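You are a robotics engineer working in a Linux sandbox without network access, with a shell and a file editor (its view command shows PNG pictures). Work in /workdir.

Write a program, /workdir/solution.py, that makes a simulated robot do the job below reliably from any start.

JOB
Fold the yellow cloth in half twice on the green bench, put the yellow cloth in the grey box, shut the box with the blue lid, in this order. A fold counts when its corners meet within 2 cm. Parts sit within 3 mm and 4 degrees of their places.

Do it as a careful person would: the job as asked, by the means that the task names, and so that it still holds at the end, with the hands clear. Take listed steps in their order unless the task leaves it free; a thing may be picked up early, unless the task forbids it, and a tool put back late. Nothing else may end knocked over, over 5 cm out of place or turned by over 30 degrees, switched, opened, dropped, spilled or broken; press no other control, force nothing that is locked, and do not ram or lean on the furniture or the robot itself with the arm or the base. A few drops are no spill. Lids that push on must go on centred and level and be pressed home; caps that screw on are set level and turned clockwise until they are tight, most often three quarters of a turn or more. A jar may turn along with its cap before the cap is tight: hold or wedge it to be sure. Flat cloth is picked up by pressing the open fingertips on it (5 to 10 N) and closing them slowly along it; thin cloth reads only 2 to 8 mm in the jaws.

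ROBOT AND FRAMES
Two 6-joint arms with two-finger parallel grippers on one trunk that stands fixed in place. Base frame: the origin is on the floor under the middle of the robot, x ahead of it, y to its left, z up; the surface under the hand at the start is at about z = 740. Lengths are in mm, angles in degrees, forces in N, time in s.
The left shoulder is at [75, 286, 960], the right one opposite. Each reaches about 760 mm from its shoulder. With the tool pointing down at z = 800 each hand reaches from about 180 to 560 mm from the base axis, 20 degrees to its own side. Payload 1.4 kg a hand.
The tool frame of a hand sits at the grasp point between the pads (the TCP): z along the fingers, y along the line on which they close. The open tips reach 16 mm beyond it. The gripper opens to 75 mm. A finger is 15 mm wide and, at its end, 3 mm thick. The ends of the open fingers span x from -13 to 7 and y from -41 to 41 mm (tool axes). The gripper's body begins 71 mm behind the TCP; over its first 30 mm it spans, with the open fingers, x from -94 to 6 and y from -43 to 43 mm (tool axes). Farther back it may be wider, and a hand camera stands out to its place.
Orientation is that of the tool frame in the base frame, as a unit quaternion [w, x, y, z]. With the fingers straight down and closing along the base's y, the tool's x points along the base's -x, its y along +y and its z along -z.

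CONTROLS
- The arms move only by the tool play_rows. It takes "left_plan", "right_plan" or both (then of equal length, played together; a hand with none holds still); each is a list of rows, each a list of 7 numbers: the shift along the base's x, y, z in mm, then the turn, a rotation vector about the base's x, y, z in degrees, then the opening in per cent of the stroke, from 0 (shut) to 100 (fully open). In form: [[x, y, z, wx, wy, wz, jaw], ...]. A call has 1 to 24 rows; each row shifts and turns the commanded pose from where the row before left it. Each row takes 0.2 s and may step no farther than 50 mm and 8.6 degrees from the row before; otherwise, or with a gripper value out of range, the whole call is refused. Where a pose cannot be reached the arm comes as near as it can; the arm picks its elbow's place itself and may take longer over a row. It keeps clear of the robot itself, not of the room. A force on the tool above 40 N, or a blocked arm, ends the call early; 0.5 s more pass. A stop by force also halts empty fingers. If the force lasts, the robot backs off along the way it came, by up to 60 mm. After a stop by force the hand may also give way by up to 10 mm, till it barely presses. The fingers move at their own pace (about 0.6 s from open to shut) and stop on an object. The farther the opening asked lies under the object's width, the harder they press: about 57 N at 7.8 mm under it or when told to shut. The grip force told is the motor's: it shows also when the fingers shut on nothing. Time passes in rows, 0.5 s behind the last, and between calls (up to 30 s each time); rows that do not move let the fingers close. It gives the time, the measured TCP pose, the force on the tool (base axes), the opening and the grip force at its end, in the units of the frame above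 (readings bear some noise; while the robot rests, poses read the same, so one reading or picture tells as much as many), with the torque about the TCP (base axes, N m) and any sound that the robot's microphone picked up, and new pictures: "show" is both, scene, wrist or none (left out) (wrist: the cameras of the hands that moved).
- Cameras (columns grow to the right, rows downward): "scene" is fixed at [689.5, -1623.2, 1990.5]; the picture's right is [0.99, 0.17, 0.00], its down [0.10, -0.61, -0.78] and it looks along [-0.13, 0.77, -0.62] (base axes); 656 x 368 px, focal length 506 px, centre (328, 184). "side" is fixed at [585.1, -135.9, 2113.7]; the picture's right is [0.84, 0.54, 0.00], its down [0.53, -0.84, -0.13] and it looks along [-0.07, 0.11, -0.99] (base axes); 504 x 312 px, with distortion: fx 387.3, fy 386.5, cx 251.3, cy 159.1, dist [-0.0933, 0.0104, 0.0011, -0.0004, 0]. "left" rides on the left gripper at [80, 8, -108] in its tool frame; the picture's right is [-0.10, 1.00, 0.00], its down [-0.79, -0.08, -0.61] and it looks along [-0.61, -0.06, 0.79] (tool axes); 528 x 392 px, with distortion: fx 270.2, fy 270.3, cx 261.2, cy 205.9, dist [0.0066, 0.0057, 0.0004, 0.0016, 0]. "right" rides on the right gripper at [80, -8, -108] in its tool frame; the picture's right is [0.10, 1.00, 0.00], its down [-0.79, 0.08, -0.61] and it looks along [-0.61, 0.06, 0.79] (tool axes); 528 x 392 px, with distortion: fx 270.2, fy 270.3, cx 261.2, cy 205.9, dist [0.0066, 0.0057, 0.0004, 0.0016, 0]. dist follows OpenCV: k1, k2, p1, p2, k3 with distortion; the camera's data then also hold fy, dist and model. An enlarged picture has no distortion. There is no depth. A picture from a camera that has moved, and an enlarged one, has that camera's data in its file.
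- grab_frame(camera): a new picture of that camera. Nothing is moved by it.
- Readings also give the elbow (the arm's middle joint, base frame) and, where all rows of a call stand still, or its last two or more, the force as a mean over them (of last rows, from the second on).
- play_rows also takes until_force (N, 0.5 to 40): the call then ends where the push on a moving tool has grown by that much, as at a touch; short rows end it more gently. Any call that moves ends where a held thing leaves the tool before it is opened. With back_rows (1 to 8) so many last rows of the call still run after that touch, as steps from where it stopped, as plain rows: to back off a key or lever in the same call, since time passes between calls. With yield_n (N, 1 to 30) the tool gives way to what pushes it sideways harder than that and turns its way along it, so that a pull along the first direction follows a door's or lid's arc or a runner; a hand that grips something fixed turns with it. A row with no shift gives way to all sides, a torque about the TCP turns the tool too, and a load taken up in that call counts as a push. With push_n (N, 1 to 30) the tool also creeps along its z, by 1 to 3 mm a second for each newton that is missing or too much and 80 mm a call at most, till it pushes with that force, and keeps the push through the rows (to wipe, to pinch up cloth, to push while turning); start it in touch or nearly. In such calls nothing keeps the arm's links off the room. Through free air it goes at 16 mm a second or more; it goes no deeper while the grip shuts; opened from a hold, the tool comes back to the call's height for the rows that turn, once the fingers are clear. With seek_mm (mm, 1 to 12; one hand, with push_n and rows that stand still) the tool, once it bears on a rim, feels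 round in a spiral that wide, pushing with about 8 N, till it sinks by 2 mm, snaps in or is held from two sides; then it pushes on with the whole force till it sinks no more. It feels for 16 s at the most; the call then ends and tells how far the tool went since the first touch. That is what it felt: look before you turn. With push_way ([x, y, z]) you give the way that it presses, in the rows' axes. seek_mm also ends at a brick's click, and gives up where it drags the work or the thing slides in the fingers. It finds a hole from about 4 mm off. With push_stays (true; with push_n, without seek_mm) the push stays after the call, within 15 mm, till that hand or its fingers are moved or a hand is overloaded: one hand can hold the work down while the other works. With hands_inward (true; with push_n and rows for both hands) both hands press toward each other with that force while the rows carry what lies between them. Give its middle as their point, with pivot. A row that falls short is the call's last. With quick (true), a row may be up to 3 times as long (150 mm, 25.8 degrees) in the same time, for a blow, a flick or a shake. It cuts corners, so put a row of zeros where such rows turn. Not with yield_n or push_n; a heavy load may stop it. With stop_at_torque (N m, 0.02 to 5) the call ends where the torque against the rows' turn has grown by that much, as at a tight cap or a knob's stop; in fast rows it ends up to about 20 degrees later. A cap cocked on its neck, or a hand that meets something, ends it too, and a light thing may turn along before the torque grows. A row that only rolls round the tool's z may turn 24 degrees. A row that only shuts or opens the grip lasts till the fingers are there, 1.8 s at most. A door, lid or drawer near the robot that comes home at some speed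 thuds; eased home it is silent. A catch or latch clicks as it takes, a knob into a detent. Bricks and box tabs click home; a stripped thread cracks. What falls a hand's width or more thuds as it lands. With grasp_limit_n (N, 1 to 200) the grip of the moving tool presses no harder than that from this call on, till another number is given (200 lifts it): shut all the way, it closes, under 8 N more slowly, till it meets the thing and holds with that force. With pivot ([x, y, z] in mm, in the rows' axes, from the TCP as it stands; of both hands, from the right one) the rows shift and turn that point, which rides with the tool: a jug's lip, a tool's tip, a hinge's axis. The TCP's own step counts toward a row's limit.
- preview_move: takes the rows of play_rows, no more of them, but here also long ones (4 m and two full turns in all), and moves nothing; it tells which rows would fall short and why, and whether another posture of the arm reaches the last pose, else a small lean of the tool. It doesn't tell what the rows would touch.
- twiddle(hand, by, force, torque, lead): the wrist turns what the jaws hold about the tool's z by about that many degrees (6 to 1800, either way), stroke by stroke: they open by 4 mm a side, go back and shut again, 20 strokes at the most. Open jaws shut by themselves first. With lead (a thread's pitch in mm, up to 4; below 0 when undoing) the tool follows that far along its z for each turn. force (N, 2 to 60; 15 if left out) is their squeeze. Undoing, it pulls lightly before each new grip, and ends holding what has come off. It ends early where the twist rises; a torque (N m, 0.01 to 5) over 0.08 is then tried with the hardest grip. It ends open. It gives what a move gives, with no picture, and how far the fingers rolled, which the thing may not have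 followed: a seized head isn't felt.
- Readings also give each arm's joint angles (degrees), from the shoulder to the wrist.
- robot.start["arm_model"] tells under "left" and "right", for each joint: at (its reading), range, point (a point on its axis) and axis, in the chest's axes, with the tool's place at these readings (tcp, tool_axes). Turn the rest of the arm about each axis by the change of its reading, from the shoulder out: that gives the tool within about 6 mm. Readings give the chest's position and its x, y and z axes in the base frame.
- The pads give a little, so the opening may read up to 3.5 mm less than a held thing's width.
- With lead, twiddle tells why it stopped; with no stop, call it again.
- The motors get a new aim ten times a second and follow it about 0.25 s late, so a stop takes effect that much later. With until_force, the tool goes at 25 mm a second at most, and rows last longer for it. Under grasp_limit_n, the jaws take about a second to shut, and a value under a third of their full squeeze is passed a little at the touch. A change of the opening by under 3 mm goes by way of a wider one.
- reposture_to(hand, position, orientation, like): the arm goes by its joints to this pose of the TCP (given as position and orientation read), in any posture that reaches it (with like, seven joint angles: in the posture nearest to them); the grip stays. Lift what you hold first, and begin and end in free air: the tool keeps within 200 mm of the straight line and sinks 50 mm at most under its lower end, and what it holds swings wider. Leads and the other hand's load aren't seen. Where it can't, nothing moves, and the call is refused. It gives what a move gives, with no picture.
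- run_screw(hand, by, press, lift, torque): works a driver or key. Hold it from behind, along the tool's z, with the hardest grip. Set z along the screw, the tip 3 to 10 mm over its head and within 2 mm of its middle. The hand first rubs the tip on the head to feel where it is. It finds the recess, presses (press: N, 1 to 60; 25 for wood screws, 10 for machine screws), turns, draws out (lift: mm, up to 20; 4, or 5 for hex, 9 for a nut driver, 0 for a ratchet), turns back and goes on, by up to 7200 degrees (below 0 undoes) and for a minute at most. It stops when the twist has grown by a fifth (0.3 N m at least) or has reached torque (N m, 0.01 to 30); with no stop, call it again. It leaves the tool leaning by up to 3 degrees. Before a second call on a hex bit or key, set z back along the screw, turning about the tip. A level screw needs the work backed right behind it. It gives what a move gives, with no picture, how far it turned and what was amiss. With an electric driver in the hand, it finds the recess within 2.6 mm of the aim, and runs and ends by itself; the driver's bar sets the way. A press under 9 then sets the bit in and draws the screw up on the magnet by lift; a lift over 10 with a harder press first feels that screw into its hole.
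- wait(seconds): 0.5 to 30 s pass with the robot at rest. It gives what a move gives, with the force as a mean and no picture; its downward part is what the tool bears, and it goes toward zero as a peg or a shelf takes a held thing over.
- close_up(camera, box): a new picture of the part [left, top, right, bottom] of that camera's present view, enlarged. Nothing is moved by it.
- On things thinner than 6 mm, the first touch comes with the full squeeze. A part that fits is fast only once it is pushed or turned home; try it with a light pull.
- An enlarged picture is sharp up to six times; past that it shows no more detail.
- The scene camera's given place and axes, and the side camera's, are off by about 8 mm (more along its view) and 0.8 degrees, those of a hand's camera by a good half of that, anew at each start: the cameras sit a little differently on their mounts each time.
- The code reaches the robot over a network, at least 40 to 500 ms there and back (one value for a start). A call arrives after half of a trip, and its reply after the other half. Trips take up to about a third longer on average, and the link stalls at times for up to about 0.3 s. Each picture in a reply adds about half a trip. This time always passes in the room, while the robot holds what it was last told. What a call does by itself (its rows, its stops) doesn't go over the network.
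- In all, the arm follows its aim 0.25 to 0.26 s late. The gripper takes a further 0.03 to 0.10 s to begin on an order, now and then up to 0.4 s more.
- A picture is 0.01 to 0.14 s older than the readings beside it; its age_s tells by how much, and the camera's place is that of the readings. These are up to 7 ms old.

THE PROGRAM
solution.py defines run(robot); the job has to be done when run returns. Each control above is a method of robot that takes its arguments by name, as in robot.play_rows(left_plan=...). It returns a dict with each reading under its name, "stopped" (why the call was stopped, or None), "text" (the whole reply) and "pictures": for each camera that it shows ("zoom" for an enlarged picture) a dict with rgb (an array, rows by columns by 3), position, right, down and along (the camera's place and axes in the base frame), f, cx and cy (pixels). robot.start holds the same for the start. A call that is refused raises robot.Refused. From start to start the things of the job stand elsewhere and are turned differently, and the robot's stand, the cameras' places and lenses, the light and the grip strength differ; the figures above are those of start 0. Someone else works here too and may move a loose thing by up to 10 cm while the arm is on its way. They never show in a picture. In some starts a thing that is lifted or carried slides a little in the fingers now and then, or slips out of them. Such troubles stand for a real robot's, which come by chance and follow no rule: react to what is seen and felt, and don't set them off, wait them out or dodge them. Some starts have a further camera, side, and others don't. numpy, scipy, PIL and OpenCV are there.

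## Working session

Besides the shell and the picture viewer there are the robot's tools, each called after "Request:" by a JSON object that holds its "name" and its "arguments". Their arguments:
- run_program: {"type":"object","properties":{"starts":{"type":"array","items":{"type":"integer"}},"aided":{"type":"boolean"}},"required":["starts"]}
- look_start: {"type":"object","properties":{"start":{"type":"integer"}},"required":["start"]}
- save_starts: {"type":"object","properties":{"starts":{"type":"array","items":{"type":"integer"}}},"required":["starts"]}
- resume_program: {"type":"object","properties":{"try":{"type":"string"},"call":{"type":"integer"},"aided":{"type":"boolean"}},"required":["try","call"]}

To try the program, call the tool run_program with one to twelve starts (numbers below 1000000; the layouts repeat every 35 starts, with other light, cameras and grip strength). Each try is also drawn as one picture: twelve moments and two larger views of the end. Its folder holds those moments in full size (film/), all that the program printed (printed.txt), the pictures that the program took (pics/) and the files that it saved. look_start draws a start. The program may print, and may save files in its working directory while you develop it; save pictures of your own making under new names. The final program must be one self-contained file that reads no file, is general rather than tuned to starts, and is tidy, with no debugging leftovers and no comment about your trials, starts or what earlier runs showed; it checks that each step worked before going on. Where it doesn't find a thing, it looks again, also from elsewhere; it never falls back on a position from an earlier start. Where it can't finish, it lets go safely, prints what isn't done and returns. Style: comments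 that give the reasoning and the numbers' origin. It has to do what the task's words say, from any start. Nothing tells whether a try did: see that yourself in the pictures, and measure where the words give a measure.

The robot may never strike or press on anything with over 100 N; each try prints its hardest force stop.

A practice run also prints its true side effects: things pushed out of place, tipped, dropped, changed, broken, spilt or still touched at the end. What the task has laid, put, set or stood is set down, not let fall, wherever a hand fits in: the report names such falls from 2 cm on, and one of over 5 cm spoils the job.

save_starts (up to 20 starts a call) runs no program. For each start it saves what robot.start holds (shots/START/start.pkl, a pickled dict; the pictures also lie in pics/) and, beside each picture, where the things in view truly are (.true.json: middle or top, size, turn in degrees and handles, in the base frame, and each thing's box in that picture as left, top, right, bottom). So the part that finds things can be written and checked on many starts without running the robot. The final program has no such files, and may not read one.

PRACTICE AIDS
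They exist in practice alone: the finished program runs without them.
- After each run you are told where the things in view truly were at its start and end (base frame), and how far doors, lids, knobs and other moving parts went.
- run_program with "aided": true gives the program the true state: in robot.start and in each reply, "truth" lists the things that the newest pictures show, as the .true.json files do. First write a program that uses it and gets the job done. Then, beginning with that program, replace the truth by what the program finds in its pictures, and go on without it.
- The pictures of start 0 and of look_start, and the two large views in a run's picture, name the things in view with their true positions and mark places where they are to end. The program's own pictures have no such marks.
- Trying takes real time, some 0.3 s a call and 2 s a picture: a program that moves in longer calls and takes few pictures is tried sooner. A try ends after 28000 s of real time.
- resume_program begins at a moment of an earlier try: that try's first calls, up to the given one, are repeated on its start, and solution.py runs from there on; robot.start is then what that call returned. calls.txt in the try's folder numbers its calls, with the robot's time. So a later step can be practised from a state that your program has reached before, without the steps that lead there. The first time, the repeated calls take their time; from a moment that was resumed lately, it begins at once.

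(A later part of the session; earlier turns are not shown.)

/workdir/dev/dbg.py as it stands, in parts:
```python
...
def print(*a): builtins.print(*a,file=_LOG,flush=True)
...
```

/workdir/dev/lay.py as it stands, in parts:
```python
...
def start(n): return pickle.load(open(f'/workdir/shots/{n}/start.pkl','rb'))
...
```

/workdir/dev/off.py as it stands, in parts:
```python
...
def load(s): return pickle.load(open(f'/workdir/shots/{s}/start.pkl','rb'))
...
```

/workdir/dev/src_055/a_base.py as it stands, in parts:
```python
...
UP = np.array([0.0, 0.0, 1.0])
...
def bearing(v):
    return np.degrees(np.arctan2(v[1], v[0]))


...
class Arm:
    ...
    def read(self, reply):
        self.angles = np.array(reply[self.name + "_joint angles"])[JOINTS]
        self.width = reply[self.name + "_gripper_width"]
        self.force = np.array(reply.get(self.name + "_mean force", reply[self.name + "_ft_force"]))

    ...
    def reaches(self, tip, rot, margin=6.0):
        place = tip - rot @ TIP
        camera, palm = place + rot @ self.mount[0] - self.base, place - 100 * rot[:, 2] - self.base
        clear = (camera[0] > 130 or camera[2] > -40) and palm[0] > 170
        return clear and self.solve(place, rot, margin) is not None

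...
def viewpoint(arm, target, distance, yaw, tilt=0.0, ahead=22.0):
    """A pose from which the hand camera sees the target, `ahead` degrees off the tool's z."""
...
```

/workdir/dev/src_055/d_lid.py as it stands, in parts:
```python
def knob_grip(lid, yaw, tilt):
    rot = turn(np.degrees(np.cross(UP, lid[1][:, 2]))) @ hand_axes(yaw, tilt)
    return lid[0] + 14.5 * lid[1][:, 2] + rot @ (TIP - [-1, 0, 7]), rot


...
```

View /workdir/dev/m.png

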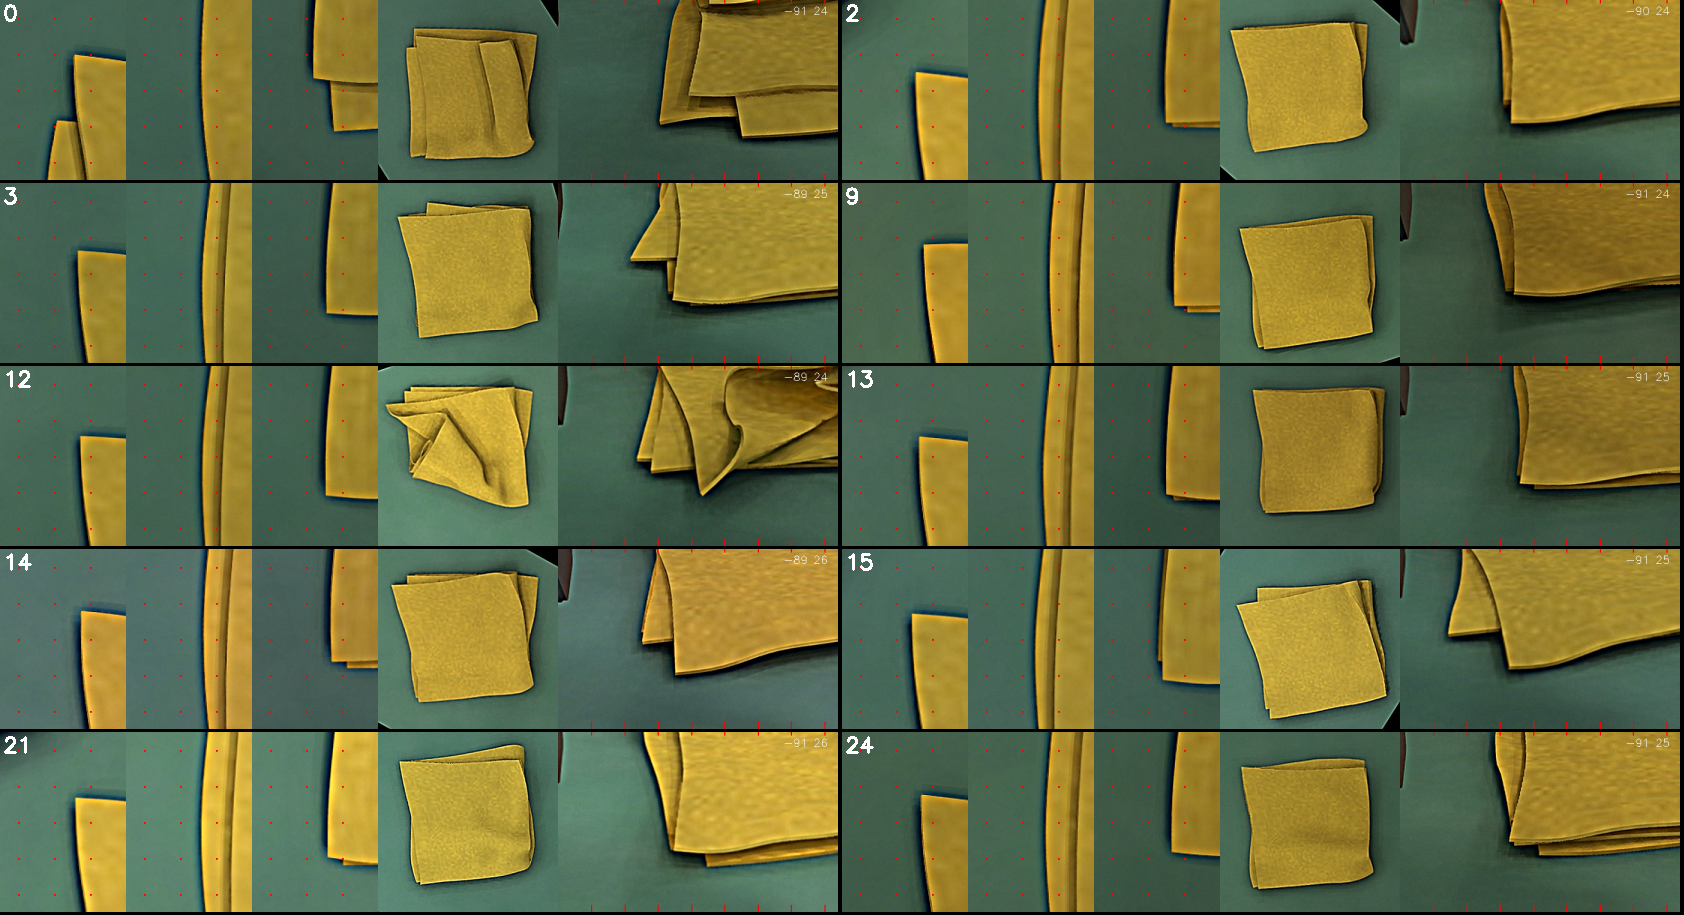

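```bash
cd /workdir && grep -E "^extent |strip site|STOPPED|moved.*cloth" runs/069_start0/log.txt | cut -c1-150 | head -20; echo; tail -22 runs/069_start12/log.txt | cut -c1-170; ls runs/069_start12/film; grep -h "^extent " runs/06[4-9]*/log.txt | awk '{print}' | sed 's/\.0//g' | cut -c8-34 | tr '\n' ' '
```

```text
  [moved] 1 0 yellow cloth [379.0, -26.0, 741.0] 
strip site 10.0 [410.   10.  739.2] -45
extent [[108.0, 131.0], [132.0, 133.0]] [2.0, 2.4]
  [moved] 34 45.5 yellow cloth [374.0, -22.0, 824.0] 
  [moved] 35 49.2 yellow cloth [329.0, 96.0, 828.0] 
  [moved] 36 54.8 yellow cloth [401.0, 25.0, 746.0] 
  [moved] 37 56.0 yellow cloth [417.0, 9.0, 744.0] 
  [moved] 68 103.3 yellow cloth [420.0, 12.0, 828.0] 
  [moved] 69 107.0 yellow cloth [621.0, -9.0, 834.0] 
  [moved] 70 112.6 yellow cloth [491.0, 1.0, 751.0] 
  [moved] 71 114.5 yellow cloth [440.0, 2.0, 748.0] 

settled l 77.6 [364.3  59.  750.1] err [-0.3 -0.1 -0.6] [-0.2 -0.  -0.2] F [-1.8  1.5  0.7] w 37.7
extents [[136.0, 131.0], [130.0, 154.0]] 2.4 6.3
settled l 94.2 [376.8  47.7 746.8] err [-0.7  1.1  0.1] [ 0.1 -0.1 -0.1] F [-0.1  0.8  1.6] w 54.2
regrip [124.0, 114.0] 4.4 1.8
  [moved] 67 102.4 yellow cloth [414.0, 10.0, 827.0] 
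carry l 102.4 [377.3  45.4 882.5] err [-0.1 -1.1 -2.9] [-0.7  0.1 -0.3] F [0.2 0.6 0.2] w 4.4
carry r 102.4 [464.9 -38.4 879.3] err [ 3.4 -3.1 -6. ] [ 2.1 -4.  -0.7] F [ 1.8  0.6 -1.3] w 1.9
  [moved] 68 106.0 yellow cloth [630.0, 9.0, 834.0] 
carry l 106.0 [623.8  57.8 889. ] err [-0.  -0.8  3.7] [-0.7 -0.4  0.5] F [-1.6  0.4  0.7] w 4.2
carry r 106.0 [621.6 -61.6 883.5] err [-2.2 -2.7 -1.8] [-0.7  0.8  0.4] F [-3.6 -1.4 -0.8] w 1.9
  [moved] 69 111.4 yellow cloth [498.0, 19.0, 749.0] 
  [moved] 70 113.2 yellow cloth [448.0, 19.0, 748.0] 
carry l 113.2 [392.8  69.7 755.1] err [ 1.6  1.1 -1.6] [0.1 0.2 0.3] F [ 2.4  0.2 -1.3] w 4.2
carry r 113.2 [393.5 -49.9 754. ] err [ 2.3 -1.  -2.7] [ 0.1  0.3 -0.3] F [ 0.7 -0.4 -0.3] w 1.9
  [moved] 72 117.8 yellow cloth [386.0, 86.0, 749.0] 
spot box 0.19 (array([256. , 412. , 785.7]), 0.0)
spot lid 0.24 (array([480. , 368. , 749.7]), 18.0)
inspect [[306.0, 21.0], [446.0, 4.0], [453.0, 156.0], [351.0, 161.0]] [140.4 152.7 102.  147. ]
spot box 0.15 (array([ 256. , -404. ,  785.7]), 0.0)
spot lid 0.48 (array([476. , 376. , 749.7]), 18.0)
inspect [[308.0, 27.0], [450.0, 11.0], [440.0, 178.0], [341.0, 153.0]] [143.2 167.8 102.1 130.9]
CHECKPOINT s2 call 86
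00_0s.png
01_8s.png
02_26s.png
03_40s.png
04_53s.png
05_66s.png
06_72s.png
07_88s.png
08_99s.png
09_113s.png
10_127s.png
11_138s.png
[[127, 130], [131, 132]] [2 [[127, 130], [129, 128]] [2 [[125, 128], [130, 130]] [2 [[126, 130], [129, 131]] [2 [[120, None], [129, 129]] [ [[125, 129], [130, 130]] [2 [[105, 130], [130, 130]] [2 [[126, 128], [131, 132]] [2 [[127, None], [128, 128]] [ [[129, 132], [None, None]]  [[108, 131], [131, 131]] [2 [[127, 128], [129, 128]] [2 [[127, 128], [129, 130]] [2 [[126, 131], [130, 130]] [1 [[126, 130], [129, 130]] [2 [[127, 131], [131, 130]] [1 [[126, 131], [130, 130]] [2 [[126, 130], [130, 130]] [1 [[125, 127], [129, 128]] [3 [[125, 127], [130, 130]] [2 [[128, None], [129, 130]] [ [[130, 131], [None, None]]  [[126, 131], [132, 132]] [2 [[127, 130], [129, 129]] [1 [[126, 128], [130, 131]] [2 [[127, 128], [131, 131]] [2 [[127, 129], [130, 131]] [2 [[106, 129], [130, 129]] [2 [[125, 128], [130, 131]] [2 [[123, 126], [128, 128]] [2 [[127, None], [128, 130]] [ [[129, 132], [None, None]]  [[129, 131], [128, 133]] [1 [[126, 128], [128, 129]] [2 [[126, 128], [130, 131]] [2 [[128, 129], [131, 130]] [2 [[125, 130], [129, 130]] [2 [[126, 127], [131, 129]] [2 [[126, 128], [129, 129]] [1 [[126, 130], [130, 133]] [2 [[114, 125], [130, 130]] [2 [[129, 132], [129, None]] [ [[128, 130], [129, 128]] [2 [[125, 129], [131, 131]] [2 [[129, 129], [131, 131]] [2 [[127, 128], [130, 130]] [2 [[124, 129], [131, 129]] [2 [[129, 130], [None, None]]  [[108, 131], [132, 133]] [2 [[126, 130], [129, 129]] [2 [[126, 127], [130, 131]] [2 [[127, 129], [130, 130]] [2 [[128, 131], [130, 130]] [2 [[124, 129], [130, 131]] [1 [[124, 128], [129, 130]] [2 [[126, 129], [131, 131]] [2 [[127, 130], [129, 129]] [2 [[129, 131], [129, None]] [ 
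```

View /workdir/runs/069_start0/film.png

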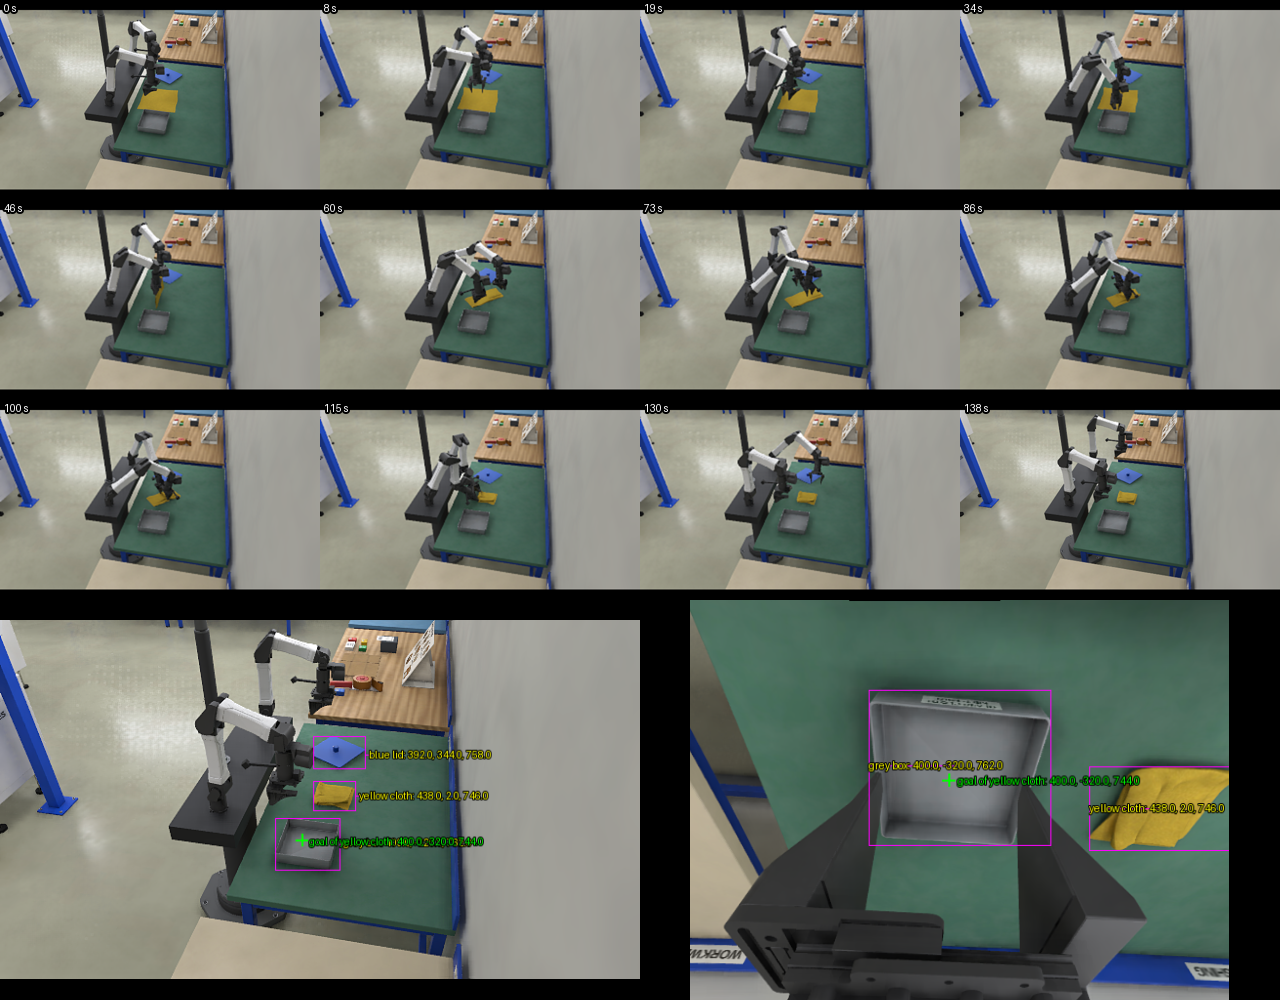

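```bash
cd /workdir && mkdir -p dev/src_069 && cp src/* dev/src_069/ && grep -H "moved.*lid" runs/0[4-6]*/log.txt | grep -v "moved. [123] " | cut -c1-140 | head -30; grep -l "left the tool" runs/0[0-6]*/log.txt | wc -l; grep -H "knob " runs/*/log.txt | cut -c1-160 | head; python3 - <<'E'
import json,glob
f=sorted(glob.glob('/workdir/shots/0/pics/*side*.true.json'))[0]
print(open(f).read()[:2500])
E
```

```text
runs/040_start2/log.txt:  [moved] 43 58.3 blue lid [412.0, 326.0, 758.0] -103.0
runs/042_start1/log.txt:  [moved] 54 75.3 blue lid [439.0, 234.0, 757.0] 1.0
runs/045_start2/log.txt:  [moved] 44 75.1 blue lid [412.0, 326.0, 758.0] -103.0
runs/046_start2/log.txt:  [moved] 44 75.8 blue lid [412.0, 326.0, 758.0] -103.0
runs/048_start1/log.txt:  [moved] 82 0 blue lid [436.0, 246.0, 758.0] 1.0
runs/053_start15/log.txt:  [moved] 84 172.2 blue lid [490.0, 293.0, 758.0] -45.0
runs/060_start129/log.txt:  [moved] 101 168.9 blue lid [699.0, 330.0, 758.0] -155.0
runs/060_start129/log.txt:  [moved] 102 168.9 blue lid [717.0, 334.0, 758.0] -155.0
runs/060_start129/log.txt:  [moved] 103 171.2 blue lid [725.0, 336.0, 758.0] -153.0
64
runs/017_start1/log.txt:knob l 145.8 [435.  246.4 751.4] err [ 0.1  0.8 -1.7] [0.2 0.1 0.1] F [-0.1 -0.1  0.1] w 27.0
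runs/017_start1/log.txt:knob r 175.8 [396.5   2.2 754.4] err [-0.6 -0.4 -3.5] [-0.2 -0.3  0.2] F [0.6 0.4 0.6] w 27.5
runs/017_start7/log.txt:knob l 262.9 [474.8 251.3 750.7] err [-1.6  0.8 -3.3] [ 0.   0.2 -0.1] F [ 1.  -0.2  0.3] w 26.7
runs/017_start7/log.txt:knob r 300.6 [415.1   1.5 763. ] err [9.6 5.2 7.2] [ 0.6 -1.9 -0.6] F [ 0.3  0.5 -0. ] w 25.8
{"time_s": 0.0, "things": [{"name": "yellow cloth", "centre": [379.0, -26.0, 741.0], "corners": [[232.0, -181.0, 741.0], [535.0, -167.0, 741.0], [516.0, 134.0, 741.0], [213.0, 121.0, 742.0]], "top_z": 742.0, "box": [161, 105, 274, 209]}, {"name": "green bench", "top": [549.0, 0.0, 740.0], "size": [1180.0, 718.0], "yaw": -90.0}, {"name": "box", "top": [400.0, -320.0, 744.0], "size": [194.0, 194.0], "yaw": -90.0}, {"name": "blue lid", "centre": [392.0, 344.0, 758.0], "size": [204.0, 204.0, 35.0], "yaw": -119.0, "tilt": 0, "foot_top_z": [740.0, 775.0], "box": [239, 36, 312, 107]}, {"name": "grey box", "centre": [400.0, -320.0, 762.0], "size": [200.0, 200.0, 45.0], "yaw": -90.0, "tilt": 0, "foot_top_z": [740.0, 785.0], "box": [136, 202, 216, 266]}]}
```

```bash
cd /workdir && cat src/a_base.py src/b_job.py src/d_lid.py > /tmp/m.py && cat >> /tmp/m.py <<'E'
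import pickle
st=pickle.load(open('/workdir/shots/0/start.pkl','rb'))
L,R=Arm('left',st),Arm('right',st)
def mint(arm,x,y,z=749,margin=5):
    lid=(np.array([x,y,z],float),np.eye(3)); sw=bearing(lid[0]-arm.base)
    for t in range(-20,65,5):
        tip,rot=knob_grip(lid,sw,t)
        if t>=0 and all(arm.reaches(tip+UP*h,rot,margin) for h in (0,35)): return t
    return None
for y in (500,420,340,220,120,0,-100,-200): print(y,[(x,mint(L,x,y)) for x in (270,320,400,500,560,600,640,680,720,740)])
print('view',[ (x,y,viewpoint(L,np.array([x,y,749.]),310,0,-10,21) is not None) for x in (280,650,730) for y in (150,340,500)])
print('box',[(x,y,mint(R,x,y,788)) for x in (400,450,500,550,600,650) for y in (-270,-420)])
E
python3 /tmp/m.py; sed -n '/knob r 300/,+8p' runs/017_start7/log.txt | cut -c1-200;  grep -B6 "knob r 300" runs/017_start7/log.txt | cut -c1-200
```

```text
500 [(270, 0), (320, 0), (400, 0), (500, 5), (560, 15), (600, 25), (640, 35), (680, 40), (720, 50), (740, 55)]
420 [(270, 0), (320, 0), (400, 0), (500, 0), (560, 10), (600, 20), (640, 30), (680, 35), (720, 45), (740, 50)]
340 [(270, None), (320, 0), (400, 0), (500, 0), (560, 5), (600, 15), (640, 25), (680, 35), (720, 45), (740, 50)]
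220 [(270, 0), (320, 0), (400, 0), (500, 0), (560, 10), (600, 15), (640, 25), (680, 35), (720, 45), (740, 50)]
120 [(270, 0), (320, 0), (400, 0), (500, 0), (560, 15), (600, 25), (640, 30), (680, 40), (720, 50), (740, 55)]
0 [(270, 0), (320, 0), (400, 0), (500, 15), (560, 25), (600, 35), (640, 40), (680, 50), (720, None), (740, None)]
-100 [(270, 0), (320, 0), (400, 15), (500, 30), (560, 40), (600, 45), (640, 55), (680, None), (720, None), (740, None)]
-200 [(270, 15), (320, 20), (400, 30), (500, 45), (560, 55), (600, None), (640, None), (680, None), (720, None), (740, None)]
view [(280, 150, True), (280, 340, True), (280, 500, True), (650, 150, True), (650, 340, True), (650, 500, True), (730, 150, True), (730, 340, True), (730, 500, True)]
box [(400, -270, 0), (400, -420, 0), (450, -270, 0), (450, -420, 0), (500, -270, 0), (500, -420, 0), (550, -270, 5), (550, -420, 10), (600, -270, 20), (600, -420, 20), (650, -270, 30), (650, -420, 30)]
knob r 300.6 [415.1   1.5 763. ] err [9.6 5.2 7.2] [ 0.6 -1.9 -0.6] F [ 0.3  0.5 -0. ] w 25.8
  [moved] 152 302.4 blue lid [405.0, 3.0, 770.0] 179.0
expect [405.9  -2.2 763.2]
trace lid [406.2   3.2 763.2] [-1.2  0.2 -0.6] [35 77  0 77] 189 0.04
  [moved] 154 305.0 blue lid [411.0, 10.0, 807.0] 178.0
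  [moved] 155 308.1 blue lid [396.0, -153.0, 758.0] 179.0
STOPPED 308.1 stopped in row 12 (right hand): the held thing left the tool; the commanded pose is now the measured one [] [9.9]
trace box [ 501.1 -377.   783.7] [ 0.  0. -0.] [22 50  1 55] 128 0.13
spot lid 0.79 (array([416. ,  -4. , 748.5]), 0.0)
trace lid [409.6  -4.4 751.5] [ 0.2 -0.   0. ] [43 58  0 58] 159 0.1
put on (0.012911329642271596, 5)
trace lid [409.7  -3.6 750.7] [ 0.4 -0.1  0.1] [40 74  0 69] 183 0.06
settled r 298.3 [414.5   2.  761.4] err [9.  5.6 5.7] [ 0.7 -1.7 -0.6] F [-0.5  1.  -0.1] w 54.9
knob r 300.6 [415.1   1.5 763. ] err [9.6 5.2 7.2] [ 0.6 -1.9 -0.6] F [ 0.3  0.5 -0. ] w 25.8
```

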